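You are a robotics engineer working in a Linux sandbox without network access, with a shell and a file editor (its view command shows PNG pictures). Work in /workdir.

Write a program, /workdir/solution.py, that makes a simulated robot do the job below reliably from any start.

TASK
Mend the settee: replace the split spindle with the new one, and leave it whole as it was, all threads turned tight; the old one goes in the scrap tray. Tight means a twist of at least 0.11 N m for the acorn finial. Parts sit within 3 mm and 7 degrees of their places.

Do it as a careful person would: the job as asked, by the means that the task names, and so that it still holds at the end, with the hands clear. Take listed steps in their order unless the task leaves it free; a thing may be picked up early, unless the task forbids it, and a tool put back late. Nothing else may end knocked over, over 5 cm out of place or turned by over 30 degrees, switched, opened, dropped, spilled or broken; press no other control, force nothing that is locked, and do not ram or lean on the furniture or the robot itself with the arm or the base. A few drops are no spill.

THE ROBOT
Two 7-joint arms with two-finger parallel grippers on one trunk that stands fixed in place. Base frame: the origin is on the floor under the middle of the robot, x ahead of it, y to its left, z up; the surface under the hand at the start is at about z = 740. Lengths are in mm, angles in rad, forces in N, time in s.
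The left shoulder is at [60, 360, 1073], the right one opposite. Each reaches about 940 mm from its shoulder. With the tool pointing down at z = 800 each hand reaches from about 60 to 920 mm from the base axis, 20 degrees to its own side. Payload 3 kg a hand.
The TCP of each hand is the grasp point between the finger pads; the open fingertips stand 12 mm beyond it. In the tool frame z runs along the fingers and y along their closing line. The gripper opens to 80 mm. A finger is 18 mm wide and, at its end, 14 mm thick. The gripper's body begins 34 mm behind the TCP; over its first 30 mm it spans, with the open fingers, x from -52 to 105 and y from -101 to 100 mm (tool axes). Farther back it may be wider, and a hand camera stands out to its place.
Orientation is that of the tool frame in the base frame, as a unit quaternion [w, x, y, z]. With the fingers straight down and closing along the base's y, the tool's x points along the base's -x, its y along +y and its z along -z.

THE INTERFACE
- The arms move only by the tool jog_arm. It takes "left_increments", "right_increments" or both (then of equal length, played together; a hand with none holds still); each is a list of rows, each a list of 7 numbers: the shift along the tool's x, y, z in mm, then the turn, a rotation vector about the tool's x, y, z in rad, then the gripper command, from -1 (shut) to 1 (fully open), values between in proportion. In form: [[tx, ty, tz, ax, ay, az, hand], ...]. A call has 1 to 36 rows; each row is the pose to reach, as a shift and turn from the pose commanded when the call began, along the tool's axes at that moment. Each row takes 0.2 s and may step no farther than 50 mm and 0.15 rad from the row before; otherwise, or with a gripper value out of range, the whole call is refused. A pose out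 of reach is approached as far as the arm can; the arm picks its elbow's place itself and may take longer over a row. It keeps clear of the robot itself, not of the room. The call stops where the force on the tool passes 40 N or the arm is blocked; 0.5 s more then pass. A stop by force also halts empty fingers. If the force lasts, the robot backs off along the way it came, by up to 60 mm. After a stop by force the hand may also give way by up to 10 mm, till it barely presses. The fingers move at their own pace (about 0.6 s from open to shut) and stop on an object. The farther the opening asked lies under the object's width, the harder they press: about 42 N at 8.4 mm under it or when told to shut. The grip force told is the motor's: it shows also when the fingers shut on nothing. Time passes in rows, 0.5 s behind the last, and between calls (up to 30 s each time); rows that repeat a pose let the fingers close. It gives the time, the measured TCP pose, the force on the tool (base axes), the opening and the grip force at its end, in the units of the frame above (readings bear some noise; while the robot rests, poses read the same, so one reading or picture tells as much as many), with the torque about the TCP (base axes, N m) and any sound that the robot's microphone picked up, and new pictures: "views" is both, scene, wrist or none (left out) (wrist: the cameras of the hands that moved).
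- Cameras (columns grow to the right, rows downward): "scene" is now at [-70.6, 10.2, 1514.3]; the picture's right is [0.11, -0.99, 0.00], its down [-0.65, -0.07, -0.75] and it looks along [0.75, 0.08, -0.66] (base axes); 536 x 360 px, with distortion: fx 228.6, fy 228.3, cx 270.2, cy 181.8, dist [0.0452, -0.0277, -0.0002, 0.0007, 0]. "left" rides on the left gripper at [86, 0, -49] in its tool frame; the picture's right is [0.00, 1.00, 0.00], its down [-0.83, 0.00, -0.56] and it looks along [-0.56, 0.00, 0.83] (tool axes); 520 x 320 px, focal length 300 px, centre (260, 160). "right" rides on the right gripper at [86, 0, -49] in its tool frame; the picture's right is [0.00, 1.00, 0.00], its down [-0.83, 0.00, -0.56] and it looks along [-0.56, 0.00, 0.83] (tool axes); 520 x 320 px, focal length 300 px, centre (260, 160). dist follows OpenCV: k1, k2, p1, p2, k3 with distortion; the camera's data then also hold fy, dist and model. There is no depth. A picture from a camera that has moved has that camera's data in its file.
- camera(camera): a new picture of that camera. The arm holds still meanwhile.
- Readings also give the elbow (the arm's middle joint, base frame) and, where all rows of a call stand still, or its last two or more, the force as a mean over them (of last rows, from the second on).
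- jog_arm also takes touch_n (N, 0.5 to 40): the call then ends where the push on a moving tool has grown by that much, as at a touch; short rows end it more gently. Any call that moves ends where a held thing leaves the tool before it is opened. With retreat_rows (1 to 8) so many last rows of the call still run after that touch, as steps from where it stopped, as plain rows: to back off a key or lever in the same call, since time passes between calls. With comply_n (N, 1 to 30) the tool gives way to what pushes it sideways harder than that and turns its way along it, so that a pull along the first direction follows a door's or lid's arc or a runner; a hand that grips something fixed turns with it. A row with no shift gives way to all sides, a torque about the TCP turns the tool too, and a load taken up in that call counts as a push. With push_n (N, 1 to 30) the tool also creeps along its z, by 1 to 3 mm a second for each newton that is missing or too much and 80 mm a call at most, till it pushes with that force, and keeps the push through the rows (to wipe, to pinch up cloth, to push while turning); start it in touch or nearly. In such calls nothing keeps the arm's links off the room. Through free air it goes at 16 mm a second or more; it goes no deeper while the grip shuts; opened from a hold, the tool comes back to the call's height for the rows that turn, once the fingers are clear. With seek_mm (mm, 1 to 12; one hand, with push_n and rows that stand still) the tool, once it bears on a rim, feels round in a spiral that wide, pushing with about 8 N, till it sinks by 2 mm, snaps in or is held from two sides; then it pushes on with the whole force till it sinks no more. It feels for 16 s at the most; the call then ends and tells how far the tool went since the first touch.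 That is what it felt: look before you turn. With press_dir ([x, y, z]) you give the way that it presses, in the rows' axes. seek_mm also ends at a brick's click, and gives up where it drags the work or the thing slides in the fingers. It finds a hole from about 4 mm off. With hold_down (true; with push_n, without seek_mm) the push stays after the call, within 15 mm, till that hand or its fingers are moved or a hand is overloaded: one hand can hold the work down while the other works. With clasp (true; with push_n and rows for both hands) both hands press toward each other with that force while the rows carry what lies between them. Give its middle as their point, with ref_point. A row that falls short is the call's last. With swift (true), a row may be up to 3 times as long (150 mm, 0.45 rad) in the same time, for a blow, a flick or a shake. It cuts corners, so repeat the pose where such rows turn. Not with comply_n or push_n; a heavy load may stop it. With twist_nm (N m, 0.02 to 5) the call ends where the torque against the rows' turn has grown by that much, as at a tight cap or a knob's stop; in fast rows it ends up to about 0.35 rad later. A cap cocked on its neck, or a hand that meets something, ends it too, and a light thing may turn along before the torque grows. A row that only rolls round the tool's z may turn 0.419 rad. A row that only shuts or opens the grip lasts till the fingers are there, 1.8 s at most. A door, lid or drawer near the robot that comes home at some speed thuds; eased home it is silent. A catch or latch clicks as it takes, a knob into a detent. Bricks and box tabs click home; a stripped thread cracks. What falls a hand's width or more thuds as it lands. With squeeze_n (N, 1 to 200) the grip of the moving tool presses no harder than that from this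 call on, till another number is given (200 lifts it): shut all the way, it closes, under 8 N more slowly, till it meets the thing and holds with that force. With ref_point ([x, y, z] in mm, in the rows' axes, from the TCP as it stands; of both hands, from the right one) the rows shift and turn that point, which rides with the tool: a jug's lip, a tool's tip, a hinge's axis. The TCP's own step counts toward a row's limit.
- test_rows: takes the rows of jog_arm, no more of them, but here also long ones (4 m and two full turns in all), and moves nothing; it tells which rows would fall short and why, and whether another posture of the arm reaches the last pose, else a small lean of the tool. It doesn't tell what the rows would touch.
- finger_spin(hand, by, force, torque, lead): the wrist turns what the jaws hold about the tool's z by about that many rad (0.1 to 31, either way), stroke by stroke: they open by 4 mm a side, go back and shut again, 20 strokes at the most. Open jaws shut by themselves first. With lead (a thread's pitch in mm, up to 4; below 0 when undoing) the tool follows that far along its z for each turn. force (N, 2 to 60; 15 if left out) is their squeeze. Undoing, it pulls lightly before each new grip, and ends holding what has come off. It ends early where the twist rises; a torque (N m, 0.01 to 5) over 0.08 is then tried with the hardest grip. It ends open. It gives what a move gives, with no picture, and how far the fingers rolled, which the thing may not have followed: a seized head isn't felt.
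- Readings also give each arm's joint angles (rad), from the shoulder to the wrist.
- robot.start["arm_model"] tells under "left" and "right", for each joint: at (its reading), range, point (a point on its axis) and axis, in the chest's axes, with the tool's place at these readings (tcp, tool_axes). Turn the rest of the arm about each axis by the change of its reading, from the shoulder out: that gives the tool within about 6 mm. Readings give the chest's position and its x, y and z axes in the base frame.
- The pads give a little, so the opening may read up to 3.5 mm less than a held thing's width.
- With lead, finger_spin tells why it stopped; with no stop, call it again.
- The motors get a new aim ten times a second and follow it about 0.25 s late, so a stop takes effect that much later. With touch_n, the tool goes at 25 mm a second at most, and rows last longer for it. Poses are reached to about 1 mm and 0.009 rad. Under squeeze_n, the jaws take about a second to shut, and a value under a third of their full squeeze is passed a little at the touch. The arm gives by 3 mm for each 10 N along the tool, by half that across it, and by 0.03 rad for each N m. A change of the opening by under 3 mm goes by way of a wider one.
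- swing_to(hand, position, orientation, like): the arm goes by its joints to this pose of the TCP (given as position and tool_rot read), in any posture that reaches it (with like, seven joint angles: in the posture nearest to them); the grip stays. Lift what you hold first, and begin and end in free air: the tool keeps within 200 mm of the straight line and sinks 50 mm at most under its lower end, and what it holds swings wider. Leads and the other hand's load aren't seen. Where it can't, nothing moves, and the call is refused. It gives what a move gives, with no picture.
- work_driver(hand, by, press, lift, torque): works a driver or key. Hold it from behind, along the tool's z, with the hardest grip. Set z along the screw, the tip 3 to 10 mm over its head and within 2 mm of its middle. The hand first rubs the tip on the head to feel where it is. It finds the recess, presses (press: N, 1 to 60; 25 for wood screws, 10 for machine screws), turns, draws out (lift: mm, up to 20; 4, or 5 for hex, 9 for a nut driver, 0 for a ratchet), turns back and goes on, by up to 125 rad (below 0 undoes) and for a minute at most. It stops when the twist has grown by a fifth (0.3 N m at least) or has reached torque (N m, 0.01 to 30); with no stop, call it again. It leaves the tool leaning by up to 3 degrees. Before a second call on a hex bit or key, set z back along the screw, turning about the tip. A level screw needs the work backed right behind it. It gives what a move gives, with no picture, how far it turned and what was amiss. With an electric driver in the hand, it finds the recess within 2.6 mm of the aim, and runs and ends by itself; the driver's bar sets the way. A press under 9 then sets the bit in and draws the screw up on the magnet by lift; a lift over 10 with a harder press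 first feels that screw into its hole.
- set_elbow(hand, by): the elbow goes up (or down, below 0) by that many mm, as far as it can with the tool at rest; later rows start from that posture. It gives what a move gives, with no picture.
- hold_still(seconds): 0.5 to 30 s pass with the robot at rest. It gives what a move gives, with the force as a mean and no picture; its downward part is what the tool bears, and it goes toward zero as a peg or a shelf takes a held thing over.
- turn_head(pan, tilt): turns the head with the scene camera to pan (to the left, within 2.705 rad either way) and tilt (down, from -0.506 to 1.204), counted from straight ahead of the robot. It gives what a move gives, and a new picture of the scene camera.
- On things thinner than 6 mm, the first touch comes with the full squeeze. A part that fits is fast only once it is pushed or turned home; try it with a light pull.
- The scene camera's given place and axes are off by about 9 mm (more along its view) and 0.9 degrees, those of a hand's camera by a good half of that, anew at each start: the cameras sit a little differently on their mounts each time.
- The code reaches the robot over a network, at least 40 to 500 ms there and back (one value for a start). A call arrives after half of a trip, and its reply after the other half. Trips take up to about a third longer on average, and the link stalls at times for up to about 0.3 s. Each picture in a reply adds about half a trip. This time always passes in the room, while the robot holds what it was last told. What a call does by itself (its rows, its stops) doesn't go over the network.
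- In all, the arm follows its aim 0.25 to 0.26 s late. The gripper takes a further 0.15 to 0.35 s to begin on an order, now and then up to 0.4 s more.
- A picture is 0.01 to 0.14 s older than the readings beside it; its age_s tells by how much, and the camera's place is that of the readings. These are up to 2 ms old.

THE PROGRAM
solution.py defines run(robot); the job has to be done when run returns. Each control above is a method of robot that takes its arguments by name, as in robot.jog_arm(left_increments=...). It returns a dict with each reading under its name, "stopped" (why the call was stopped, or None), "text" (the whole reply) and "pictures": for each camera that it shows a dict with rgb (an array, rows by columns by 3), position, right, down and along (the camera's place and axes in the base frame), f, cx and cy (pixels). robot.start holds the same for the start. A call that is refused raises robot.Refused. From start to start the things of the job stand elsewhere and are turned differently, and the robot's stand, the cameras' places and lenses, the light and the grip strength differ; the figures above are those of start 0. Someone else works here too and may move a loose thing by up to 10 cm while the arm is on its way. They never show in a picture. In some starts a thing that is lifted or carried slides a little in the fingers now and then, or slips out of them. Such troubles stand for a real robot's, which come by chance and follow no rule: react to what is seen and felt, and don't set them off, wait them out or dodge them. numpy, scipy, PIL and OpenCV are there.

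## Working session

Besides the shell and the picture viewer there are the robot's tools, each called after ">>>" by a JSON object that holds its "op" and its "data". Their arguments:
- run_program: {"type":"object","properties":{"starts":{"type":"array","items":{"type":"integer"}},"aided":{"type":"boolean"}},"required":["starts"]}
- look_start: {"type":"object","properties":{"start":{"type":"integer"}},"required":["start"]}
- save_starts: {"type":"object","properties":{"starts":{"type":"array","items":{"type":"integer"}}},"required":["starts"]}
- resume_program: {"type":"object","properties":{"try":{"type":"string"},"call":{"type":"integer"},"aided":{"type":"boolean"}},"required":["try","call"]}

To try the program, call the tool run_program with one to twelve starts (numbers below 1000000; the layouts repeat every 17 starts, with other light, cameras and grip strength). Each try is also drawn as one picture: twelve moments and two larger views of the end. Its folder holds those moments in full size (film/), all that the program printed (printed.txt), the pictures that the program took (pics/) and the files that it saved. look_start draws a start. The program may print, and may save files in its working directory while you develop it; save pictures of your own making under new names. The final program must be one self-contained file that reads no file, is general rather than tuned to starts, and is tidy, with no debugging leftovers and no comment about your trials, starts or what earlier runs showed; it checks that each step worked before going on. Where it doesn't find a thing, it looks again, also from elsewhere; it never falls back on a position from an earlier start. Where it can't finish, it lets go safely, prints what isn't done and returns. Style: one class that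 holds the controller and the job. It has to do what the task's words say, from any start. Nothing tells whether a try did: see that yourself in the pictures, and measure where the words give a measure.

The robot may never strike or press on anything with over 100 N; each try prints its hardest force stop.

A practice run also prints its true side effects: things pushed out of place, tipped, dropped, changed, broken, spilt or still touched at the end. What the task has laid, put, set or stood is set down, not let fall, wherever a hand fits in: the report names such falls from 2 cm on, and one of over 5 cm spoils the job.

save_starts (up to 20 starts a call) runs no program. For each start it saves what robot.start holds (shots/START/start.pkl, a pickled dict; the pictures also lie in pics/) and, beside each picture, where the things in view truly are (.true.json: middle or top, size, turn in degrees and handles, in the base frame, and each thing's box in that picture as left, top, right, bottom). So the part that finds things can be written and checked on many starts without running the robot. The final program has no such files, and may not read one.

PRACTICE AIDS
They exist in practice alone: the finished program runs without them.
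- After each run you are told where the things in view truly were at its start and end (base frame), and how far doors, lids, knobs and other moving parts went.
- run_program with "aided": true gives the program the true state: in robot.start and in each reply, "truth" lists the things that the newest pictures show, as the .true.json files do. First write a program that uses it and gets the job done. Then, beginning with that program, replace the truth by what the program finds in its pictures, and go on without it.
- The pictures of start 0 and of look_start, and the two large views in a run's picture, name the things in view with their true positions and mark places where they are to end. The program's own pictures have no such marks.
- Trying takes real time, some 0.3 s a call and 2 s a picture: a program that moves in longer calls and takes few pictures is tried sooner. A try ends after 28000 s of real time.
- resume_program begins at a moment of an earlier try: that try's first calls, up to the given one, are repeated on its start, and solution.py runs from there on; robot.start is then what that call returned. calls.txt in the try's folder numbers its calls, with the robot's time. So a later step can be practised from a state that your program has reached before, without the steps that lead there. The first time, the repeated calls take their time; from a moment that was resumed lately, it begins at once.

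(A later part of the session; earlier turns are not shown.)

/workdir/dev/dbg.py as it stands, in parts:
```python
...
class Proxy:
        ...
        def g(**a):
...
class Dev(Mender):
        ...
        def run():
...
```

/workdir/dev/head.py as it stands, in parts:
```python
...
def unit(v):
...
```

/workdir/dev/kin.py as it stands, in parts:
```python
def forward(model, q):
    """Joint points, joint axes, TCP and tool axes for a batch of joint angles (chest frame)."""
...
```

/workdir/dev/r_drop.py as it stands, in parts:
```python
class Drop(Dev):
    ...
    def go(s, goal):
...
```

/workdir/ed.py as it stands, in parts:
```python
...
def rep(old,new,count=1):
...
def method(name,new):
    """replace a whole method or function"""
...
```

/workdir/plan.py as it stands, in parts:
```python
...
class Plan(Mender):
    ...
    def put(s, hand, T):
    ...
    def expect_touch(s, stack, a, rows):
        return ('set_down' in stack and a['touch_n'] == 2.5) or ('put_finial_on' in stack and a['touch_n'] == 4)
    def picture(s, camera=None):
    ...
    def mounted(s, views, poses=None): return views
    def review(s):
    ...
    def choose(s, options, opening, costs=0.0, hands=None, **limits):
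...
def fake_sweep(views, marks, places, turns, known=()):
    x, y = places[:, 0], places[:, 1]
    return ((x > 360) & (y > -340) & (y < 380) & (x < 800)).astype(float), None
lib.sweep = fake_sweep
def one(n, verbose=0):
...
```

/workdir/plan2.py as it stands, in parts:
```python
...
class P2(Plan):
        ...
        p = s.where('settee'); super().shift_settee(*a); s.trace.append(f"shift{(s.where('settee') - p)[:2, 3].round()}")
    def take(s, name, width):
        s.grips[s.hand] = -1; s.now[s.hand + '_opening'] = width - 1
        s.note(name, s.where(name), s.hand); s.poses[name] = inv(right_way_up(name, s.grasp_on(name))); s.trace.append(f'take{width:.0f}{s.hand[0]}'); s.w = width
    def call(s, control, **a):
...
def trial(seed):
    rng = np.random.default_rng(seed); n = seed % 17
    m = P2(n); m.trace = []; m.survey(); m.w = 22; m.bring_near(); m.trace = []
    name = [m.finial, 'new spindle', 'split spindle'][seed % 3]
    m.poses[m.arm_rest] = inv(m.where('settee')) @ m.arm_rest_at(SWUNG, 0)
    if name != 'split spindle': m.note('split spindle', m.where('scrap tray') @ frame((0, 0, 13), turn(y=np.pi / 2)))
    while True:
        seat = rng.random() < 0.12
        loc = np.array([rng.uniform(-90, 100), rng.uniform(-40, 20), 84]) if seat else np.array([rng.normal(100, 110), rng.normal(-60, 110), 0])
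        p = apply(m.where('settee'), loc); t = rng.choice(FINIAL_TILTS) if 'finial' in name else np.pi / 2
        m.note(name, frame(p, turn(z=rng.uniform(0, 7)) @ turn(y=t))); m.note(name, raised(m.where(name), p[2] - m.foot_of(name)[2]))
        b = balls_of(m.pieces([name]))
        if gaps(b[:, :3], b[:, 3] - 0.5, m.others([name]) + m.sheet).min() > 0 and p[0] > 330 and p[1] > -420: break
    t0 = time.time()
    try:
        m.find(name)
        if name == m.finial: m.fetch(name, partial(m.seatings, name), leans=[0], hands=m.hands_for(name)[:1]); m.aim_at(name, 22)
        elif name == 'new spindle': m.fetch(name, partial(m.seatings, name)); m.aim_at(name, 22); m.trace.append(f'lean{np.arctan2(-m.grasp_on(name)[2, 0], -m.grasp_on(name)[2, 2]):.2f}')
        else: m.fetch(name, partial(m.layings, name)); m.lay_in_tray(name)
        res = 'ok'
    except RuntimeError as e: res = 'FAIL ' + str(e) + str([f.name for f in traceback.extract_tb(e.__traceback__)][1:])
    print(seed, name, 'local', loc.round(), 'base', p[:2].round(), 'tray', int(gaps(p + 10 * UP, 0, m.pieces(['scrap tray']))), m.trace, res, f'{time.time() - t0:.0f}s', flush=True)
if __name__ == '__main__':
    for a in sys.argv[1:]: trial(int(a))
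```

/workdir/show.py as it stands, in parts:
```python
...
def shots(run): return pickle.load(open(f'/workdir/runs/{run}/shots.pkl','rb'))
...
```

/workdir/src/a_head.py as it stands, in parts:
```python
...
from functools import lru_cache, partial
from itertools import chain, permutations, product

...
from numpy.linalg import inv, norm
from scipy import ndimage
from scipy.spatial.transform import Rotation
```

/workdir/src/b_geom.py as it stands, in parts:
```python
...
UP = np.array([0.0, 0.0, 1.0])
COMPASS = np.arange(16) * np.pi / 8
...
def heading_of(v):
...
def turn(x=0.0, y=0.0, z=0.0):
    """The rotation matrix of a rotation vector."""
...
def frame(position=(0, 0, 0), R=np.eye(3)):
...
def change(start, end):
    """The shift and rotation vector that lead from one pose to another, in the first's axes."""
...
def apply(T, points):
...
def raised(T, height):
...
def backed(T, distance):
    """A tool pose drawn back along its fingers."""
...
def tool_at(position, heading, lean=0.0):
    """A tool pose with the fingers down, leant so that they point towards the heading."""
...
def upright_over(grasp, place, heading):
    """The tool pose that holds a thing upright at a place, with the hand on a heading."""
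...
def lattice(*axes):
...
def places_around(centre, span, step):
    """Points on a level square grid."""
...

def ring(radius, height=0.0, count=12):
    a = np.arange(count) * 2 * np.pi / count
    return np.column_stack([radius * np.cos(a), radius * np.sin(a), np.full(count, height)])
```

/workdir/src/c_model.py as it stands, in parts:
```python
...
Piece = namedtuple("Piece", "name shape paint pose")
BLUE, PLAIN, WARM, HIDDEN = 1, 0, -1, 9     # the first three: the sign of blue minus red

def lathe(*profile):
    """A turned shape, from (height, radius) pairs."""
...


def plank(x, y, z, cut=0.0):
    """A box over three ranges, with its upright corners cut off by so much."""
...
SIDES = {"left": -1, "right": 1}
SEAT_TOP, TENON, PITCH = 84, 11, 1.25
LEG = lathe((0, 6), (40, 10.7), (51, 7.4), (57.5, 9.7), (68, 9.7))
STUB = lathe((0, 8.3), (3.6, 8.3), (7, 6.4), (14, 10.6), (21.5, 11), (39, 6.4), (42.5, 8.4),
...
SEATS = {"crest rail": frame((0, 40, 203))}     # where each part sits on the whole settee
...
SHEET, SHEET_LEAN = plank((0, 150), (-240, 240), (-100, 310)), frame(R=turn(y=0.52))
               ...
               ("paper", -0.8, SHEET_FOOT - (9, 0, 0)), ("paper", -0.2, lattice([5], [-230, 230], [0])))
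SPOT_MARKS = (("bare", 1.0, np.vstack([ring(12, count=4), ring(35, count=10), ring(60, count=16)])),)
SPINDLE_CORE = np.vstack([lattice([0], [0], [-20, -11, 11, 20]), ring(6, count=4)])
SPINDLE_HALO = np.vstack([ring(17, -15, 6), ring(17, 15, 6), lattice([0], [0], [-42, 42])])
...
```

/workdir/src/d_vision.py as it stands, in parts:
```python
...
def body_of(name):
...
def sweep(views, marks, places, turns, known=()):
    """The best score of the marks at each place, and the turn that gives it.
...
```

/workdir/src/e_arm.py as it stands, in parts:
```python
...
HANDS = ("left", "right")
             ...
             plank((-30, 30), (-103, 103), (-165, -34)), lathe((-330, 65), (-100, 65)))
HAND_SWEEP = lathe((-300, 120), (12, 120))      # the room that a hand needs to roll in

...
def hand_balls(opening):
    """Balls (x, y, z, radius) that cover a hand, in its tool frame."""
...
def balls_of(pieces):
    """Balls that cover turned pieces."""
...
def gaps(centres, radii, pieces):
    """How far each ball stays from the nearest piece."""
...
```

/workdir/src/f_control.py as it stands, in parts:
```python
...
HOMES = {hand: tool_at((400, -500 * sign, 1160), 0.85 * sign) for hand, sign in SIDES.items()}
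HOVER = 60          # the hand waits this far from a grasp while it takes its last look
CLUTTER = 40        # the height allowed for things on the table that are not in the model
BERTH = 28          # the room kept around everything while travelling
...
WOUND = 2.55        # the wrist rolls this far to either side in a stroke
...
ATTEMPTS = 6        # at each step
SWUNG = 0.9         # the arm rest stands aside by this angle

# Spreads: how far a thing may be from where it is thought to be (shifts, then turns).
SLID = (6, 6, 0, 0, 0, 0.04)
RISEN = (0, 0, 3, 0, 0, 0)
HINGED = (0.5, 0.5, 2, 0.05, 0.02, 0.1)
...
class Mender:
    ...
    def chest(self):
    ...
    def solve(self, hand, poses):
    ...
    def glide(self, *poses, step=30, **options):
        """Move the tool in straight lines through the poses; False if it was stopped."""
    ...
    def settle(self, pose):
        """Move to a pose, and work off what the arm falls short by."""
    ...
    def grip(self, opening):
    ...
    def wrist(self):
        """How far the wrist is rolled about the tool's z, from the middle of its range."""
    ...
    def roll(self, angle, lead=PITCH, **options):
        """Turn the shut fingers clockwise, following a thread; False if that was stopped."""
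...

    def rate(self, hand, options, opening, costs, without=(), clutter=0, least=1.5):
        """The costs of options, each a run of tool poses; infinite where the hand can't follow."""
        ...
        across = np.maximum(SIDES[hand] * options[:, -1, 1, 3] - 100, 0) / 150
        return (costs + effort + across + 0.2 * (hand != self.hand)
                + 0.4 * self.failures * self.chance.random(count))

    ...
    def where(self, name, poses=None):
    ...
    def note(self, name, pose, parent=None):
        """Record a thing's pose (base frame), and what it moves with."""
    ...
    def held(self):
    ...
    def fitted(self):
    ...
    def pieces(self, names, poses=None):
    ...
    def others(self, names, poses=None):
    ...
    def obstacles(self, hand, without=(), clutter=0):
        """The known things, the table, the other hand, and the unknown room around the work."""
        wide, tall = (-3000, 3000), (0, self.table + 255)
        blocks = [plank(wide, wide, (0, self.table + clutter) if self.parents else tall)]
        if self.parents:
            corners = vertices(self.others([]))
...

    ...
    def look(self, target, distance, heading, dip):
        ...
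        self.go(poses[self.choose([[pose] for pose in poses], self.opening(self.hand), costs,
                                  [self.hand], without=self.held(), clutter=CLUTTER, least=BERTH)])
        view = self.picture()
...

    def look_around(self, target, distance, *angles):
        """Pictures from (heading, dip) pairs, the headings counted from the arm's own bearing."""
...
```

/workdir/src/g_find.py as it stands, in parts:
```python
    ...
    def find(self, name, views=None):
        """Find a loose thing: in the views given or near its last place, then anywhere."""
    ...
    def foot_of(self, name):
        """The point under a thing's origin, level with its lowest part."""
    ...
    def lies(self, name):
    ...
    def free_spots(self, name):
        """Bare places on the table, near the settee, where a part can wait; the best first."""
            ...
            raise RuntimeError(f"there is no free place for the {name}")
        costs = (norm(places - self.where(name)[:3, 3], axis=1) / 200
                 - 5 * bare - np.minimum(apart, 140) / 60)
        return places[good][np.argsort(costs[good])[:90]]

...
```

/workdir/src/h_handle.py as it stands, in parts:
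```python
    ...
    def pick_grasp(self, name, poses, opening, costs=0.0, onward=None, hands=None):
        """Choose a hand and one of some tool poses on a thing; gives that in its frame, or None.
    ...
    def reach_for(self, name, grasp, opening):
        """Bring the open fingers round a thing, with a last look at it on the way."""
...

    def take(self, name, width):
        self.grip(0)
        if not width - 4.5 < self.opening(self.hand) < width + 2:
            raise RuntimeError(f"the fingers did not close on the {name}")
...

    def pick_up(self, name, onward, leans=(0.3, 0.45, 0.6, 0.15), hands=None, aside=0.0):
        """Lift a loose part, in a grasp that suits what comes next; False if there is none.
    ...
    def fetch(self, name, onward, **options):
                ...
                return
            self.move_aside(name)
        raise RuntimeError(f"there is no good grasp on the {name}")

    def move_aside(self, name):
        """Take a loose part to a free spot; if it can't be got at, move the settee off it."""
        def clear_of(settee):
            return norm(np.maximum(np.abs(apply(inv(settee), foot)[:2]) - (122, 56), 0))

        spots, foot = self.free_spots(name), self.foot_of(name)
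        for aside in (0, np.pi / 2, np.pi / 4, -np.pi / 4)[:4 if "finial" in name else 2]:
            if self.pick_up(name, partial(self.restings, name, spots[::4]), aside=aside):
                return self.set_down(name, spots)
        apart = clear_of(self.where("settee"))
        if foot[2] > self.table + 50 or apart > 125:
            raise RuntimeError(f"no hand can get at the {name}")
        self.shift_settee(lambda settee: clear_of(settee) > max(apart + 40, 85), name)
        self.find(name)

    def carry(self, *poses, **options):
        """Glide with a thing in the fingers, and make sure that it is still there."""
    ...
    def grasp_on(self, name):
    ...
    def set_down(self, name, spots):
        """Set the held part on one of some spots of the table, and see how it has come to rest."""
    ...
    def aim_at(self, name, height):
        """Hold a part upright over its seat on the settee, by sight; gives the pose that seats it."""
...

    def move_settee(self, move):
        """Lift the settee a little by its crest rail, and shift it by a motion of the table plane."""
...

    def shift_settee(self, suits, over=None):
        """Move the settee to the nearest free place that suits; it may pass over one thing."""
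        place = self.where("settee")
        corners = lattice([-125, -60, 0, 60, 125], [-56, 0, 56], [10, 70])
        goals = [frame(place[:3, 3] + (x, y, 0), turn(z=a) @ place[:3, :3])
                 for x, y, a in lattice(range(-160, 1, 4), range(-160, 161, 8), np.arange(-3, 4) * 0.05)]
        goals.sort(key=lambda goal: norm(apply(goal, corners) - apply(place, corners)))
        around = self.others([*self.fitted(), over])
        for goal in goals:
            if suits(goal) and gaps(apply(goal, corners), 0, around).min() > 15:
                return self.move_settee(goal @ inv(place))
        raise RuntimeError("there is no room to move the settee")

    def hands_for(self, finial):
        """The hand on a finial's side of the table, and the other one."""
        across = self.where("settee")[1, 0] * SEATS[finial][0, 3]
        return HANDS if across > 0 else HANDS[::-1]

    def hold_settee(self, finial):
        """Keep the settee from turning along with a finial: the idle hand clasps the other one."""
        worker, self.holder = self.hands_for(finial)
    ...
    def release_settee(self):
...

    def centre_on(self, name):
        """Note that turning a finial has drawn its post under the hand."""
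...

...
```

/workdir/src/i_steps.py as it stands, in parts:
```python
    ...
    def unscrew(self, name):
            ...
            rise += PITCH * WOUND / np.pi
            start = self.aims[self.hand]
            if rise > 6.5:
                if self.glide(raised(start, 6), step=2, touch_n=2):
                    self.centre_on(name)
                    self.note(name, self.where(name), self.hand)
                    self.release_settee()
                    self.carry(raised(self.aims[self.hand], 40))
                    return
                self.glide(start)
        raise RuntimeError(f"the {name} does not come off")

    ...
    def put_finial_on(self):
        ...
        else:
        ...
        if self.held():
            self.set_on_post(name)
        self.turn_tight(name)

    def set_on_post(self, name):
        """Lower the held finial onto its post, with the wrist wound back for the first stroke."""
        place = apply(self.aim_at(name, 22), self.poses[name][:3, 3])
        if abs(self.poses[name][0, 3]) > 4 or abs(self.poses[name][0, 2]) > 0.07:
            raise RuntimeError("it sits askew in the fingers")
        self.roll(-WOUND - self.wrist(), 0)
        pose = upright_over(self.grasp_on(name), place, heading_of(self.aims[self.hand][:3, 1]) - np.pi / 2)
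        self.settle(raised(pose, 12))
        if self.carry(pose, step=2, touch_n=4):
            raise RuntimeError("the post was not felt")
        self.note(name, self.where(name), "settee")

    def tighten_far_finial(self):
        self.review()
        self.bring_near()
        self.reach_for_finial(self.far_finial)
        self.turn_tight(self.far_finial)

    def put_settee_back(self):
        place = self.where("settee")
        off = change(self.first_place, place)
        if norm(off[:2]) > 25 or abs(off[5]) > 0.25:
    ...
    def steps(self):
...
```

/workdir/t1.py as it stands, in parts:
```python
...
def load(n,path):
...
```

```bash
cd /workdir; (python3 t16.py spindle 029_start{18,19,20,23} > v/a.txt &  python3 t16.py spindle 029_start{24,25,29,44} > v/b.txt; wait); cat v/a.txt v/b.txt | grep -v " 0 0 \[(0.9" | cut -c1-125 | sed 's/  */ /g' | awk '!seen[$1 $6 $7 $8]++' | head -50
```

```text
start18 190 True -> True [-0.3 -0.1 -1.1] 90 90 [(0.87, 90)] 1 1s
start18 209 True -> True [-0.4 0.4 -1.3] 90 90 [(0.8, 90)] 1 1s
start18 240 True -> True [ 0.5 0.9 -1.1] 90 90 [(0.94, 90)] 1 1s
start18 262 True -> True [ 0.8 0.8 -1.5] 89 90 [(0.86, 89)] 1 1s
start18 282 True -> True [ 0.9 1. -1.1] 89 90 [(0.9, 89)] 1 1s
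start19 184 True -> True [-0.1 0.5 0.1] 90 90 [(0.79, 90), (0.36, 89)] 2 1s
start19 216 True -> True [ 0.1 0.7 -0.6] 90 90 [(0.93, 90)] 1 1s
start19 250 True -> True [ 0.6 1. -0.9] 90 90 [(0.83, 90)] 1 1s
start19 283 True -> True [-0.6 0.7 -0. ] 89 90 [(0.94, 89)] 1 1s
start19 313 True -> True [ 0.1 0.8 -0.6] 89 90 [(0.92, 89)] 1 1s
start20 187 True -> True [-0.6 0.4 -0.4] 90 90 [(0.88, 90)] 1 1s
start20 215 True -> True [-0.5 0.3 -0.3] 90 90 [(0.88, 90)] 1 1s
start20 242 True -> True [-0.5 0.4 -0.1] 90 90 [(0.88, 90)] 1 1s
start23 223 False -> False none 89 False [(0.18, 90), (0.18, 89), (0.15, 89)] 7 3s
start23 276 True -> True [ 0.3 -0.5 -0.3] 89 90 [(0.87, 89)] 1 1s
start23 304 True -> True [ 0.3 -0.3 -1.2] 90 90 [(0.94, 90)] 1 1s
start23 331 True -> True [ 0.2 -0.3 -1.3] 90 90 [(0.96, 90)] 1 1s
start23 363 True -> True [ 0.1 -0.2 -1.1] 90 90 [(0.95, 90)] 1 1s
start24 189 True -> True [ 0.1 0.4 -2.3] 89 90 [(0.9, 89)] 1 1s
start24 212 True -> True [-0.5 0.7 -1.7] 90 90 [(0.87, 90)] 1 1s
start24 240 True -> True [-0.6 -0.4 -2.4] 90 90 [(0.9, 90)] 1 1s
start24 270 True -> True [-0.5 -0.7 -2.4] 89 90 [(0.95, 89)] 1 1s
start25 185 True -> True [ 0.7 -0.8 -2.5] 90 90 [(0.87, 90)] 1 1s
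start25 215 True -> True [-0.2 -0.2 -1.7] 89 90 [(0.93, 89)] 1 1s
start25 236 True -> True [-0.4 -0.1 -1.7] 89 90 [(0.91, 89)] 1 1s
start25 256 True -> True [-0.3 0.1 -1.6] 90 90 [(0.94, 90)] 1 1s
start29 208 False -> False none 89 False [(0.24, 89), (0.16, 90), (0.16, 89)] 16 7s
start29 221 False -> True [-0.4 2. -2.7] 90 90 [(0.81, 90)] 1 1s
start29 227 False -> True [-0.7 1.8 -2.3] 89 90 [(0.82, 89), (0.43, 89), (0.35, 89)] 10 3s
start29 233 False -> False none 90 False [(0.23, 90), (0.22, 90), (0.22, 90)] 17 5s
start29 250 False -> True [ 0. 1.1 -3.6] 89 90 [(0.73, 89), (0.53, 89), (0.43, 89)] 5 2s
start29 262 True -> True [-0.9 1.6 -2.8] 90 90 [(0.85, 90)] 1 1s
start29 292 True -> True [-0.5 1.2 -2.7] 89 90 [(0.94, 89)] 1 1s
start29 312 True -> True [-0.8 1.3 -2.5] 89 90 [(0.95, 89)] 1 1s
start29 332 True -> True [-0.5 1.4 -2.7] 90 90 [(0.95, 90)] 1 1s
start44 208 False -> False none 89 False [(0.17, 89), (0.13, 89), (0.12, 89)] 11 3s
start44 220 False -> False none 90 False [(0.12, 90), (0.08, 90), (0.08, 90)] 16 4s
start44 251 False -> True [ 0.2 -0.2 -1.3] 89 90 [(0.81, 89)] 1 1s
start44 265 False -> True [ 1. -0.1 -2.5] 89 90 [(0.86, 89)] 1 1s
start44 279 False -> True [ 0.8 -0.1 -1.9] 90 90 [(0.9, 90)] 1 1s
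start44 410 False -> True [ 0.8 0. -2. ] 89 90 [(0.95, 89)] 1 1s
start44 425 False -> True [ 0.3 -0.2 -1.7] 89 90 [(0.83, 89), (0.5, 89)] 2 1s
start44 816 False -> True [ 0.3 -0. -1. ] 90 90 [(0.75, 90)] 1 1s
```

```bash
cd /workdir; cat > t17.py <<'E'
from plan import *
class P(Plan):
    def route(s, goal):
        legs = super().route(goal)
        if s.held():
            qs = [np.array(s.now[s.hand + '_joint angles'])] + [q for q, _ in legs]
            path = np.vstack([(s.chest() @ forward(s.arms[s.hand], np.linspace(a, b, 40))[2])[:, :3, 3] for a, b in zip(qs, qs[1:])])
            L = apply(inv(s.where('settee')), path); d = norm(np.diff(L, axis=0), axis=1); over = (np.abs(L[1:, :2]) < (135, 70)).all(1)
            s.out.append(f"{s.held()[0].split()[-2][0]}{s.held()[0].split()[-1][0]} {L[-1,:2].round().astype(int).tolist()} len{d.sum():.0f} over{d[over].sum():.0f} z{L[:,2].max():.0f}")
        return legs
for n in map(int, sys.argv[1:]):
    m = P(n); m.out = []
    for text, step in m.steps():
        try: step()
        except Exception as e: m.out.append(f'FAIL {text} {e!r}'); break
    print(n, ' | '.join(m.out), flush=True)
E
seq 0 16 | xargs -P 2 -n 1 python3 t17.py | sort -n
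```

```text
0 rf [-57, -185] len427 over167 z287 | ss [225, -51] len290 over44 z265 | ns [105, -40] len763 over381 z370 | rf [105, 40] len424 over165 z294
1 rf [246, 1] len405 over32 z330 | ss [168, -177] len158 over36 z173 | ns [105, -40] len589 over187 z370 | rf [105, 40] len291 over37 z294
2 rf [98, 241] len348 over27 z287 | ss [242, 129] len523 over106 z290 | ns [105, -40] len114 over42 z173 | rf [105, 40] len300 over37 z294
3 rf [310, 174] len379 over45 z322 | ss [116, 271] len704 over401 z423 | ns [105, -40] len709 over398 z423 | rf [105, 40] len339 over51 z294
4 rf [280, 150] len353 over39 z287 | ss [107, 214] len535 over243 z303 | ns [105, -40] len693 over413 z423 | rf [105, 40] len341 over46 z329
5 rf [354, 109] len516 over33 z330 | ss [225, 13] len305 over45 z257 | ns [105, -40] len806 over365 z430 | rf [105, 40] len348 over45 z294
6 rf [-127, -199] len476 over176 z287 | ss [209, 100] len378 over49 z265 | ns [105, -40] len113 over44 z173 | rf [105, 40] len418 over206 z294
7 rf [-4, -187] len396 over132 z287 | ss [192, 114] len389 over49 z265 | ns [105, -40] len638 over376 z302 | rf [105, 40] len344 over161 z294
8 rf [267, 129] len332 over40 z287 | ss [214, -55] len285 over45 z265 | ns [105, -40] len716 over275 z370 | rf [105, 40] len326 over46 z329
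9 rf [290, 123] len348 over45 z322 | ss [248, -3] len326 over45 z265 | ns [105, -40] len698 over282 z370 | rf [105, 40] len337 over46 z329
10 rf [237, 94] len402 over34 z330 | ss [82, -179] len149 over33 z173 | ns [105, -40] len443 over112 z250 | rf [105, 40] len287 over40 z294
11 rf [-68, -185] len427 over159 z287 | ss [215, 59] len515 over178 z303 | ns [105, -40] len613 over297 z370 | rf [105, 40] len372 over181 z294
12 rf [229, 217] len360 over45 z322 | ss [244, 21] len484 over174 z303 | ns [105, -40] len582 over259 z302 | rf [105, 40] len312 over39 z294
13 rf [-172, -126] len583 over245 z330 | ss [256, 23] len367 over46 z265 | ns [105, -40] len764 over331 z430 | rf [105, 40] len464 over256 z294
14 rf [-135, -196] len484 over191 z287 | ss [-4, 261] len714 over420 z423 | ns [105, -40] len798 over436 z423 | rf [105, 40] len425 over212 z294
15 rf [260, 105] len329 over45 z322 | ss [167, -180] len183 over37 z173 | ns [105, -40] len323 over52 z173 | rf [105, 40] len311 over37 z294
16 rf [303, 11] len346 over27 z287 | ss [167, -149] len135 over39 z173 | ns [105, -40] len524 over41 z265 | rf [105, 40] len299 over37 z294
```

```bash
cd /workdir; ls runs/029_start20/ | head -30; cat > t18.py <<'E'
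from t1 import *
m=load(3,'runs/029_start20/state_190.pkl'); m.sheet=[Piece('sheet', SHEET, HIDDEN, p) for p in m.sheet]
name='split spindle'; print(m.where(name).round(2))
def rf(name,grasp,opening):
    T=backed(m.where(name)@grasp,HOVER); print(m.hand,T.round(2)); q,e=m.solve(m.hand,[T]); print(q,e)
    pts=apply(m.chest(),forward(m.arms[m.hand],q)[0][0]); print(pts.round()); b=hand_balls(opening); c=apply(T,b[:,:3]); k=(c[:,0]-b[:,3]).argmin(); print(c[k],b[k]); raise SystemExit
m.reach_for=rf
m.pick_up(name,partial(m.layings,name))
E
python3 t18.py
```

```text
calls.txt
film
film.png
log.txt
pics
printed.txt
shots.pkl
solution.py
state_111.pkl
state_128.pkl
state_149.pkl
state_162.pkl
state_190.pkl
state_218.pkl
state_245.pkl
state_247.pkl
state_248.pkl
state_35.pkl
state_63.pkl
[[  -0.02   -0.39    0.92  259.28]
 [  -0.01    0.92    0.39 -134.67]
 [  -1.     -0.01   -0.02  748.88]
 [   0.      0.      0.      1.  ]]
left [[   0.7     0.39    0.59  223.65]
 [   0.3    -0.92    0.25 -149.67]
 [   0.64    0.     -0.76  802.63]
 [   0.      0.      0.      1.  ]]
[[ 1.5   0.55 -0.07  2.08 -0.84  0.92 -0.65]] [0.8]
[[  60.  360. 1073.]
 [  60.  360. 1073.]
 [  72.  195. 1342.]
 [  83.  126. 1299.]
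 [ 129. -132. 1006.]
 [ 129. -132. 1006.]
 [ 164. -175.  879.]]
[  98.96 -202.14  963.25] [   0.    0. -210.   55.]
```

View /workdir/runs/029_start20/film.png

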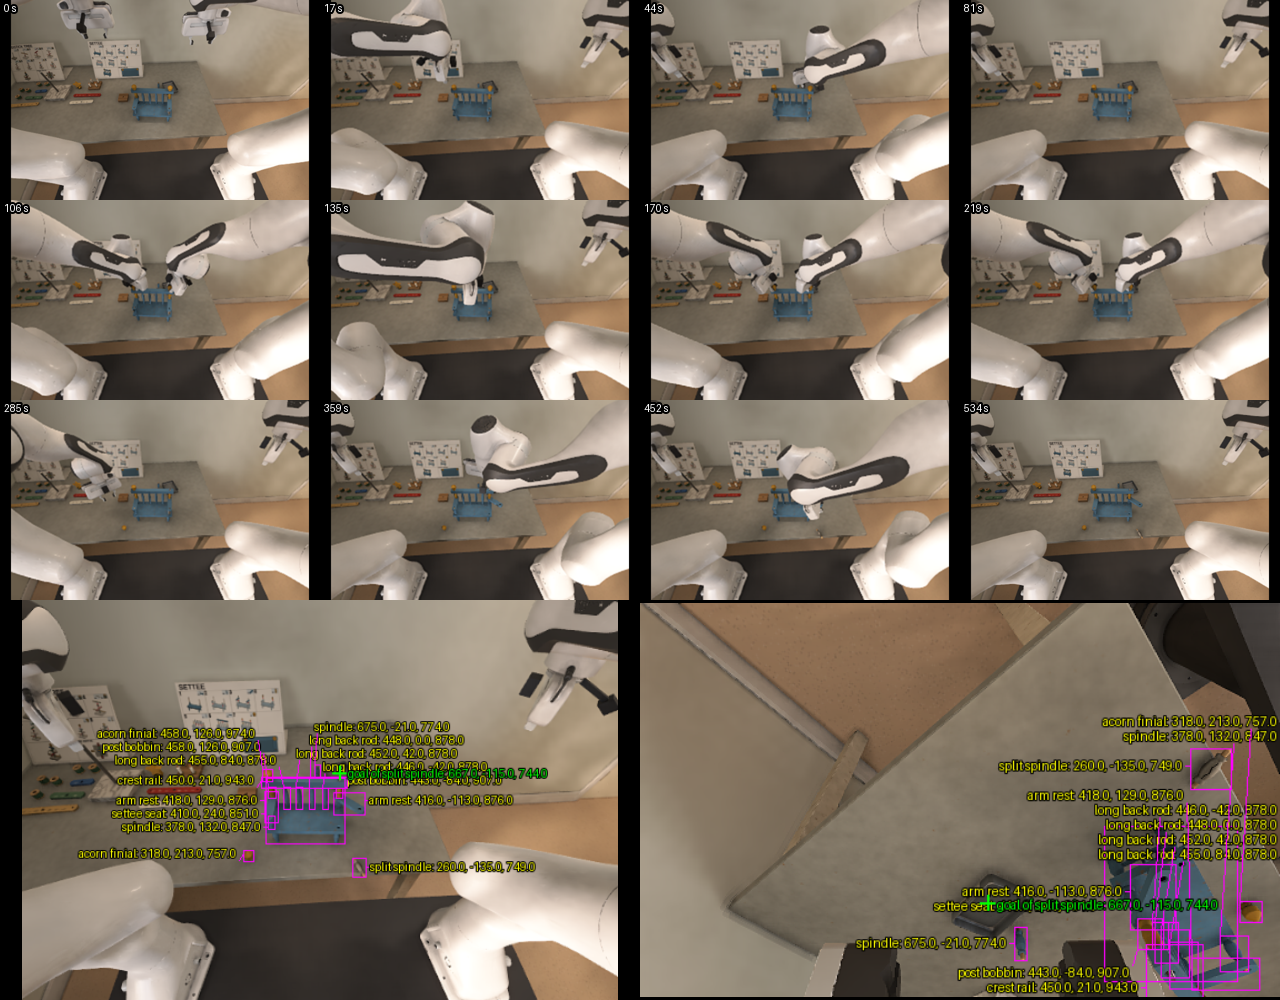

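```bash
cd /workdir; python3 - <<'E'
from ed import *
rep('from itertools import chain, permutations, product','from itertools import chain, product')
rep('from scipy import ndimage\n','from scipy import ndimage\nfrom scipy.sparse.csgraph import dijkstra\n')
rep('''HAND_SWEEP = lathe''','''TRUNK = plank((-300, 130), (-330, 330), (0, 1130))
HAND_SWEEP = lathe''')
rep('''        blocks = [plank(wide, wide, (0, self.table + clutter) if self.parents else tall)]
''','''        blocks = [TRUNK, plank(wide, wide, (0, self.table + clutter) if self.parents else tall)]
''')
rep('''"""The known things, the table, the other hand, and the unknown room around the work."""''','''"""The known things, the table, the trunk, the other hand and the unknown room around."""''')
rep('''SEAT_TOP, TENON, PITCH = 84, 11, 1.25
''','''SEAT_HALF, SEAT_TOP, TENON, PITCH = np.array([122, 56]), 84, 11, 1.25
''')
rep('''def lathe(*profile):''','''def lathe(*profile):''')
rep('''def ring(radius, height=0.0, count=12):''','''def cheapest_way(costs, passable):
    """The cheapest chain of passable legs from node 0 to node 1, as its nodes; None if none."""
    costs = costs.copy()
    while True:
        totals, previous = dijkstra(costs, indices=0, return_predecessors=True)
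        if totals[1] == np.inf:
            return None
        way = [1]
        while way[0] != 0:
            way.insert(0, int(previous[way[0]]))
        shut = [leg for leg in zip(way, way[1:]) if not passable(*sorted(leg))]
        if not shut:
            return way
        for a, b in shut:
            costs[a, b] = costs[b, a] = np.inf


def ring(radius, height=0.0, count=12):''')
rep('''SWUNG = 0.9         # the arm rest stands aside by this angle
''','''SWUNG = 0.9         # the arm rest stands aside by this angle
BYPASS = np.array([(*(corner * (SEAT_HALF + margin)), height)       # ways round the settee
                   for corner in lattice([-1, 0, 1], [-1, 0, 1]) if corner.any()
                   for margin, height in ((60, 285), (90, 205), (150, 145))])
''')
method('route','''    def waypoints(self, goal):
        """The tool's pose, a goal, and poses that the journey between them may pass through."""
        ends, settee = [self.tool(self.hand), goal], self.poses.get("settee", np.eye(4))
        poses = ends + [tool_at((480, -150 * SIDES[self.hand], 1170), 0)]
        for end in ends:
            outward = unit(unit((end[:3, 3] - settee[:3, 3]) * (1, 1, 0)) + UP)
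            poses += [frame(distance * way) @ end for distance in (50, 130, 250)
                      for way in (UP, -end[:3, 2], outward)]
        if not self.held():
            return poses + [HOMES[self.hand]]
        return poses + [frame(place, end[:3, :3]) for end in ends for place in apply(settee, BYPASS)]

    def carry_costs(self, starts, ends):
        """The risk in carrying a part between places: far, high and over the settee are worse."""
        way = apply(inv(self.where("settee")), np.linspace(starts, ends, 20))
        over = (np.abs(way[..., :2]) < SEAT_HALF + 28).all(-1)
        return norm(ends - starts, axis=-1) / 200 * (way[..., 2] / 150 + 5 * over).mean(0)

    def route(self, goal):
        """Joint angles and tool poses to swing through, clear of everything, up to a goal."""
        hand, poses = self.hand, np.array(self.waypoints(goal))
        held = [piece._replace(pose=inv(poses[0]) @ piece.pose) for piece in self.pieces(self.held())]
        balls = np.vstack([hand_balls(self.opening(hand)), balls_of(held)])
        obstacles = self.obstacles(hand, self.held(), CLUTTER)
        q, ease = self.solve(hand, poses)
        if ease[1] < 0:
            raise RuntimeError("the place is out of reach")
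        q[0] = self.now[f"{hand}_joint angles"]
        margins = self.room(hand, q, balls, obstacles)[1].min(1) - 2
        usable = (np.arange(len(q)) < 2) | ((ease > 0.1) & (margins > margins[:2].min().clip(max=BERTH)))
        poses, q, needs = poses[usable], q[usable], np.minimum(margins[usable], BERTH)
        needs[2:] = BERTH

        @lru_cache(None)
        def leg(a, b):
            way = np.linspace(q[a], q[b], int(np.abs(q[a] - q[b]).max() / 0.05) + 8)
            tools, gap = self.room(hand, way, balls, obstacles)
            return tools[:, :3, 3], gap.min(1)

        def passable(widening, a, b):
            path, gap = leg(a, b)
            need = np.minimum(needs[a] + widening * norm(path - path[0], axis=1),
                              needs[b] + widening * norm(path - path[-1], axis=1))
            bulge = norm(path - np.linspace(path[0], path[-1], len(path)), axis=1).max()
            return ((gap >= np.minimum(need, BERTH)).all() and bulge < 180
                    and path[:, 2].min() > path[[0, -1], 2].min() - 35)

        places = poses[:, :3, 3]
        costs = norm(q[:, None] - q, axis=2) + norm(places[:, None] - places, axis=2) / 200 + 1
        if held:
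            costs += self.carry_costs(places[:, None], places)
        for widening in (0.08, 0.025, 0):
            way = cheapest_way(costs, partial(passable, widening))
            if way:
                return [(q[k], poses[k]) for k in way[1:]]
        raise RuntimeError("there is no free way for the arm")
''')
rep('''        costs = (norm(places - self.where(name)[:3, 3], axis=1) / 200
                 - 5 * bare - np.minimum(apart, 140) / 60)
''','''        costs = self.carry_costs(self.where(name)[:3, 3], places) - 5 * bare - np.minimum(apart, 140) / 60
''')
rep('''    def take(self, name, width):
        self.grip(0)
        if not width - 4.5 < self.opening(self.hand) < width + 2:''','''    def take(self, name, *widths):
        """Shut the fingers on a thing, which should hold them apart by one of its widths."""
        self.grip(0)
        if not min(widths) - 4.5 < self.opening(self.hand) < max(widths) + 2:''')
method('pick_up','''    def pick_up(self, name, onward, leans=(0.3, 0.45, 0.6, 0.15), hands=None, makeshift=False):
        """Lift a loose part, in a grasp that suits what comes next; False if there is none.

        A makeshift grasp may take a lying part askew, or a standing one high up.
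        """
        place, widths = self.where(name), np.ptp(body_of(name), axis=0)[:3 if makeshift else 1]
        if self.lies(name):
            points, leans = [self.foot_of(name) + 17.5 * UP], (-0.85, -0.7, -0.4, 0, 0.25, 0.45)
            headings = heading_of(place[:3, 2]) + COMPASS[::2 if makeshift else 8]
        else:
            heights = (9, 13) if makeshift else [6 * ("spindle" in name)]
            points, headings = apply(place, np.outer(heights, UP)), COMPASS
        poses = [tool_at(point, *way) for point in points for way in lattice(headings, leans)]
        costs = np.tile(0.15 * np.arange(len(leans)), len(points) * len(headings))
        opening = min(widths.max() + 14, 80)
        grasp = self.pick_grasp(name, poses, opening, costs, onward, hands)
        if grasp is not None:
            self.reach_for(name, grasp, opening)
            self.take(name, *widths, *[15] * makeshift)
            self.carry(raised(self.aims[self.hand], HOVER + 20))
        return grasp is not None
''')
method('move_aside','''    def move_aside(self, name):
        """Take a loose part to a free spot; if the settee is in the way, move that off it meanwhile."""
        def room(settee):
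            return norm(np.maximum(np.abs(apply(inv(settee), self.foot_of(name))[:2]) - SEAT_HALF, 0))

        spots, place = self.free_spots(name), self.where("settee")
        onward = partial(self.restings, name, spots[::4])
        while not (self.pick_up(name, onward) or self.pick_up(name, onward, makeshift=True)):
            needed = max(room(self.where("settee")) + 45, 70)
            if needed > 170 or self.foot_of(name)[2] > self.table + 50:
                raise RuntimeError(f"no hand can get at the {name}")
            self.shift_settee(lambda settee: room(settee) > needed, name)
            self.find(name)
        self.set_down(name, spots)
        self.return_settee(place)
''')
method('move_settee','''    def move_settee(self, goals):
        """Lift the settee a little by its crest rail, and shift it to the first goal within reach."""
        rail = self.where("crest rail")
        options = list(product(np.array(goals) @ inv(self.where("settee")),
                               [tool_at((0, 0, 4), *way) for way in lattice([0, np.pi], [-0.3, -0.45])]))
        runs = [[backed(rail @ grasp, HOVER), rail @ grasp, move @ rail @ grasp] for move, grasp in options]
        move, grasp = options[self.choose(runs, 44, np.arange(len(runs)) // 4, without=self.fitted())]
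        self.reach_for("crest rail", grasp, 44)
        self.grip(0)
        if not 17 < self.opening(self.hand) < 24:
            raise RuntimeError("the fingers did not close on the crest rail")
        start, tool = self.aims[self.hand], self.tool(self.hand)
        self.glide(raised(start, 5), raised(move @ start, 5), move @ start, step=4)
        place = self.tool(self.hand) @ inv(tool) @ self.where("settee")
        self.note("settee", frame((*place[:2, 3], self.table), turn(z=heading_of(place[:3, 0]))))
        self.grip(44)
        self.glide(backed(self.aims[self.hand], HOVER))
        self.review()

    def return_settee(self, place):
        off = change(place, self.where("settee"))
        if norm(off[:2]) > 25 or abs(off[5]) > 0.25:
            self.move_settee([place])
''')
method('shift_settee','''    def shift_settee(self, suits, over=None):
        """Move the settee to the nearest free place that suits; it may pass over one thing."""
        def cost(goal):
            blocked = (np.abs(apply(inv(goal), clutter)[:, :2]) < SEAT_HALF + 12).all(1).any()
            return norm(apply(goal, corners) - apply(place, corners)) + 1000 * blocked

        place = self.where("settee")
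        views = self.mounted(self.look_around(place[:3, 3], 480, (-0.4, 1.2), (0.4, 1.35)))
        places = places_around(place[:3, 3], 300, 10)
        clutter = places[sweep(views, CLUTTER_MARKS, places, [np.eye(3)], self.others([]))[0] > 0.5]
        corners = lattice([-125, -60, 0, 60, 125], [-56, 0, 56], [10, 70])
        goals = sorted((frame(place[:3, 3] + (x, y, 0), turn(z=a) @ place[:3, :3]) for x, y, a in
                        lattice(range(-160, 121, 4), range(-160, 161, 8), np.arange(-3, 4) * 0.05)), key=cost)
        around = self.others([*self.fitted(), over]) + self.sheet
        free = gaps(np.array([apply(goal, corners) for goal in goals]), 0, around).min(1) > 15
        goals = [goal for goal in compress(goals, free) if suits(goal)]
        if not goals:
            raise RuntimeError("there is no room to move the settee")
        self.move_settee(goals[:1000:40])
''')
rep('from itertools import chain, product','from itertools import chain, compress, product')
rep('''SPINDLE_CORE = ''','''CLUTTER_MARKS = (("wood", 1.0, ring(8, 5, 6)),)
SPINDLE_CORE = ''')
method('put_settee_back','''    def put_settee_back(self):
        self.return_settee(self.first_place)
''')
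rep('''            start = self.aims[self.hand]
            if rise > 6.5:
                if self.glide(raised(start, 6), step=2, touch_n=2):
                    self.centre_on(name)
                    self.note(name, self.where(name), self.hand)
                    self.release_settee()
                    self.carry(raised(self.aims[self.hand], 40))
                    return
                self.glide(start)
''','''            if rise > 6.5 and self.comes_away():
                self.centre_on(name)
                self.note(name, self.where(name), self.hand)
                self.release_settee()
                self.carry(raised(self.aims[self.hand], 30))
                return
''')
rep('''    def centre_on(self, name):''','''    def comes_away(self):
        """Whether a light pull lifts the finial that is in the fingers; if not, they go back."""
        start = self.aims[self.hand]
        if self.glide(raised(start, 6), step=2, touch_n=2):
            return True
        self.glide(start)
        return False

    def centre_on(self, name):''')
method('set_on_post','''    def set_on_post(self, name):
        """Lower the held finial onto its post, and start it on its thread with one full stroke."""
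        taken = self.poses[name].copy()
        self.aim_at(name, 22)
        slid = change(taken, self.poses[name])
        if norm(slid[:3]) > 4.5 or norm(slid[3:]) > 0.07:
            raise RuntimeError("it has slid in the fingers")
        self.poses[name] = frame(taken[:3, 3] * (1, 0, 1), taken[:3, :3])
        self.roll(-WOUND - self.wrist(), 0)
        pose = upright_over(self.grasp_on(name), apply(self.where("settee"), SEATS[name][:3, 3]),
                            heading_of(self.aims[self.hand][:3, 1]) - np.pi / 2)
        self.settle(raised(pose, 12))
        if self.carry(pose, step=2, touch_n=4):
            raise RuntimeError("the post was not felt")
        self.roll(WOUND - self.wrist())
        if self.comes_away():
            raise RuntimeError("its thread did not catch")
        self.note(name, self.where(name), "settee")
''')
E
python3 - <<'E'
s=open('/workdir/plan.py').read()
s=s.replace("or ('put_finial_on' in stack and a['touch_n'] == 4)","or ('put_finial_on' in stack and a['touch_n'] in (4, 2))")
s=s.replace("    x, y = places[:, 0], places[:, 1]\n","    x, y = places[:, 0], places[:, 1]\n    if marks is CLUTTER_MARKS: return 0 * x, None\n")
open('/workdir/plan.py','w').write(s)
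E
time (seq 0 16 | xargs -P 2 -n 1 python3 t17.py | sort -n)
```

```text
0 rf [402, -17] len391 over31 z285 | ss [225, -51] len290 over44 z265 | ns [105, -40] len630 over43 z285 | rf [105, 40] len389 over35 z294
1 rf [323, -47] len342 over31 z285 | ss [168, -177] len158 over36 z173 | ns [105, -40] len352 over51 z205 | rf [105, 40] len328 over36 z294
2 rf [120, 261] len372 over40 z285 | ss [242, 129] len439 over64 z285 | ns [105, -40] len114 over42 z173 | rf [105, 40] len298 over44 z294
3 rf [251, 167] len367 over32 z285 | ss [116, 271] len704 over401 z423 | ns [105, -40] len586 over193 z303 | rf [105, 40] len290 over44 z294
4 rf [280, 150] len340 over38 z285 | ss [107, 214] len624 over47 z265 | ns [105, -40] len642 over43 z285 | rf [105, 40] len301 over44 z294
5 rf [354, 109] len380 over32 z285 | ss [225, 13] len305 over45 z257 | ns [105, -40] len660 over45 z210 | rf [105, 40] len348 over45 z294
6 rf [-127, -199] len446 over137 z285 | ss [209, 100] len378 over49 z265 | ns [105, -40] len113 over44 z173 | rf [105, 40] len407 over152 z294
7 rf [-32, -197] len413 over136 z285 | ss [192, 114] len354 over60 z285 | ns [105, -40] len498 over50 z205 | rf [105, 40] len363 over162 z294
8 rf [267, 129] len347 over31 z285 | ss [214, -55] len285 over45 z265 | ns [105, -40] len482 over50 z205 | rf [105, 40] len327 over39 z294
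9 rf [290, 123] len354 over32 z285 | ss [248, -3] len361 over37 z205 | ns [105, -40] len787 over39 z209 | rf [105, 40] len340 over50 z294
10 rf [237, 94] len324 over39 z285 | ss [82, -179] len149 over33 z173 | ns [105, -40] len361 over51 z205 | rf [105, 40] len287 over40 z294
11 rf [227, 218] len344 over39 z285 | ss [215, 59] len449 over60 z287 | ns [105, -40] len416 over54 z205 | rf [105, 40] len294 over43 z294
12 rf [229, 217] len344 over39 z285 | ss [244, 21] len399 over39 z205 | ns [105, -40] len411 over51 z205 | rf [105, 40] len312 over39 z294
13 rf [-172, -126] len462 over139 z285 | ss [256, 23] len367 over46 z265 | ns [105, -40] len573 over44 z205 | rf [105, 40] len439 over152 z294
14 rf [-167, -145] len461 over136 z285 | ss [-4, 261] len547 over62 z288 | ns [105, -40] len678 over46 z206 | rf [105, 40] len445 over140 z294
15 rf [260, 105] len333 over32 z285 | ss [167, -180] len183 over37 z173 | ns [105, -40] len323 over52 z173 | rf [105, 40] len311 over37 z294
16 rf [322, -12] len338 over31 z285 | ss [167, -149] len135 over39 z173 | ns [105, -40] len435 over45 z285 | rf [105, 40] len318 over40 z294
real	2m13.930s
user	4m13.104s
sys	0m2.126s
```

```bash
cd /workdir; python3 - <<'E'
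from ed import *
rep("+ 5 * over).mean(0)","+ 8 * over).mean(0)")
rep('''SPOT_MARKS = (("bare", 1.0, np.vstack([ring(12, count=4), ring(35, count=10), ring(60, count=16)])),)''','''SPOT_MARKS = (("bare", 1.0, np.vstack([ring(12, count=4), ring(35), ring(60, count=16), ring(100)])),)''')
s=open('plan2.py').read()
s=s.replace("    def take(s, name, width):\n","    def take(s, name, width, *more):\n")
s=s.replace("s.trace.append(f'take{width:.0f}{s.hand[0]}')","s.trace.append(f'take{\"M\" if more else \"\"}{s.hand[0]}')")
s=s.replace("    t0 = time.time()\n","    return go(m, name, seed, loc, p)\ndef go(m, name, seed, loc, p):\n    t0 = time.time()\n")
s=s.replace("if __name__ == '__main__':\n    for a in sys.argv[1:]: trial(int(a))",'''def real(run, state, name):
    m = P2(int(run.split('start')[1]) % 17); m.trace = []; m.w = 22; m.__dict__.update(pickle.load(open(f'runs/{run}/state_{state}.pkl', 'rb')))
    m.sheet = [Piece('sheet', SHEET, HIDDEN, p) for p in m.sheet]
    for h in HANDS: m.put(h, m.aims[h])
    go(m, name, run, apply(inv(m.where('settee')), m.foot_of(name)), m.foot_of(name))
if __name__ == '__main__':
    for a in sys.argv[1:]: real(*a.replace('+', ' ').split(':')) if ':' in a else trial(int(a))''')
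open('plan2.py','w').write(s)
E
ls runs/029_start{17,18,25,29,19,23}/state* | tr '\n' ' ' | sed 's/runs.029_start//g; s/.pkl//g; s/state_//g'; echo
time (echo 029_start17:149:right+finial 029_start18:244:new+spindle 029_start25:219:new+spindle 029_start29:296:new+spindle 029_start20:190:split+spindle 029_start19:556:right+finial | xargs -P 2 -n 1 python3 plan2.py | cut -c1-260)
```

```text
17/129 17/149 17/178 17/198 17/200 17/201 17/37 17/81 18/113 18/129 18/154 18/167 18/209 18/222 18/244 18/266 18/286 18/288 18/289 18/36 18/65 19/107 19/124 19/149 19/160 19/225 19/250 19/264 19/346 19/36 19/369 19/384 19/460 19/480 19/529 19/556 19/558 19/559 19/62 23/125 23/166 23/188 23/201 23/276 23/287 23/37 23/389 23/412 23/426 23/441 23/516 23/552 23/565 23/569 23/570 23/77 25/110 25/126 25/150 25/163 25/185 25/199 25/219 25/240 25/260 25/262 25/263 25/36 25/62 29/127 29/144 29/168 29/184 29/262 29/276 29/296 29/316 29/336 29/338 29/339 29/35 29/76 
029_start17 right finial local [  6. -18.  83.] base [651.  61.] tray 160 ['0', 'takeMr', '0', 'taker'] ok 5s
029_start25 new spindle local [  0. -89.  -0.] base [569. -41.] tray 143 ['89', 'takeMr', '90', 'taker', 'lean-1.12'] ok 4s
029_start18 new spindle local [-80. -43.  -0.] base [566. 129.] tray 211 ['90', 'shift[68. 24.]', '90', 'takel', '90', 'takel', 'lean-1.32'] ok 10s
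029_start20 split spindle local [ 169. -139.   -0.] base [ 259. -135.] tray 335 [] FAIL no hand can get there['find', 'examine', 'look_around', 'look', 'choose', 'choose'] 0s
029_start19 right finial local [-80. -39.  84.] base [656. 218.] tray 308 ['89'] FAIL no hand can get at the right finial['fetch', 'move_aside'] 1s
029_start29 new spindle local [-20. -89.  -0.] base [623.  80.] tray 225 ['90', 'takeMr', '90', 'takel', 'lean1.17'] ok 6s
real	0m16.731s
user	0m28.917s
sys	0m0.658s
```

```bash
cd /workdir; cat > t19.py <<'E'
from plan import *
m=Plan(3); out=[]
for run in glob.glob('runs/02[69]_*/shots.pkl'):
    for s in pickle.load(open(run,'rb')):
        if s['tool'][0,3]<420:
            q,e=m.solve(s['hand'],[s['tool']]); g=m.room(s['hand'],q,hand_balls(80),[Piece('t',TRUNK,HIDDEN,np.eye(4))])[1]
            out.append((round(g.min()),int(g.argmin()),run[5:16],s['n'],s['hand'],s['tool'][:3,3].round()))
for o in sorted(out,key=lambda o:o[0])[:8]: print(o)
print(len(hand_balls(80)))
E
python3 t19.py
```

```text
(-21, 91, '029_start21', 219, 'left', array([306., -26., 926.]))
(-21, 91, '029_start21', 286, 'left', array([306., -26., 926.]))
(-20, 92, '029_start21', 162, 'right', array([306.,  43., 926.]))
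(5, 72, '029_start20', 181, 'right', array([ 222., -148., 1051.]))
(5, 72, '029_start20', 209, 'right', array([ 222., -147., 1052.]))
(6, 72, '029_start20', 237, 'right', array([ 223., -147., 1052.]))
(13, 92, '029_start20', 154, 'right', array([345., -72., 910.]))
(16, 92, '029_start20', 211, 'right', array([ 271., -104.,  893.]))
86
```

```bash
cd /workdir; python3 - <<'E'
from ed import *
rep("TRUNK = plank((-300, 130), (-330, 330), (0, 1130))","TRUNK = plank((-300, 95), (-320, 320), (0, 1120))")
rep("    def rate(self, hand, options, opening, costs, without=(), clutter=0, least=1.5):","    def rate(self, hand, options, opening, costs, without=(), clutter=0, least=1.5, switch=0.2):")
rep("0.2 * (hand != self.hand)\n","switch * (hand != self.hand)\n")
rep('''                                  [self.hand], without=self.held(), clutter=CLUTTER, least=BERTH)])''','''                                  without=self.held(), clutter=CLUTTER, least=BERTH, switch=20)])''')
E
time (echo 029_start20:190:split+spindle $(seq 100 159) | xargs -P 2 -n 1 python3 plan2.py > v/p2.txt); grep -c " ok " v/p2.txt; grep -v " ok " v/p2.txt | cut -c1-250 | sed 's/  */ /g'; grep 029 v/p2.txt
```

```text
54
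112 new spindle local [ 4. 10. 84.] base [685. -81.] tray 155 ['90'] FAIL no hand can get at the new spindle['fetch', 'move_aside'] 1s
127 new spindle local [-50. -22. 84.] base [639. 7.] tray 203 ['90'] FAIL no hand can get at the new spindle['fetch', 'move_aside'] 1s
139 new spindle local [-67. -89. 0.] base [330. 100.] tray 319 ['90'] FAIL there is no free way for the arm['fetch', 'move_aside', 'pick_up', 'reach_for', 'go', 'route'] 1s
140 split spindle local [-206. 71. 0.] base [548. 212.] tray 258 ['90', 'takel', '90', 'takel'] FAIL there is no free way for the arm['fetch', 'move_aside', 'set_down', 'examine', 'nearer_hand', 'use', 'go', 'route'] 11s
142 new spindle local [-70. -1. 84.] base [679. -19.] tray 237 ['90'] FAIL no hand can get at the new spindle['fetch', 'move_aside'] 2s
148 new spindle local [ 11. 197. 0.] base [855. -88.] tray 215 ['90'] FAIL no hand can get at the new spindle['fetch', 'move_aside'] 2s
157 new spindle local [-13. -88. 0.] base [389. 19.] tray 255 ['90'] FAIL there is no free way for the arm['fetch', 'move_aside', 'pick_up', 'reach_for', 'go', 'route'] 3s
029_start20 split spindle local [ 169. -139.   -0.] base [ 259. -135.] tray 335 ['91', 'takel'] ok 3s
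real	4m53.230s
user	9m8.457s
sys	0m7.401s
```

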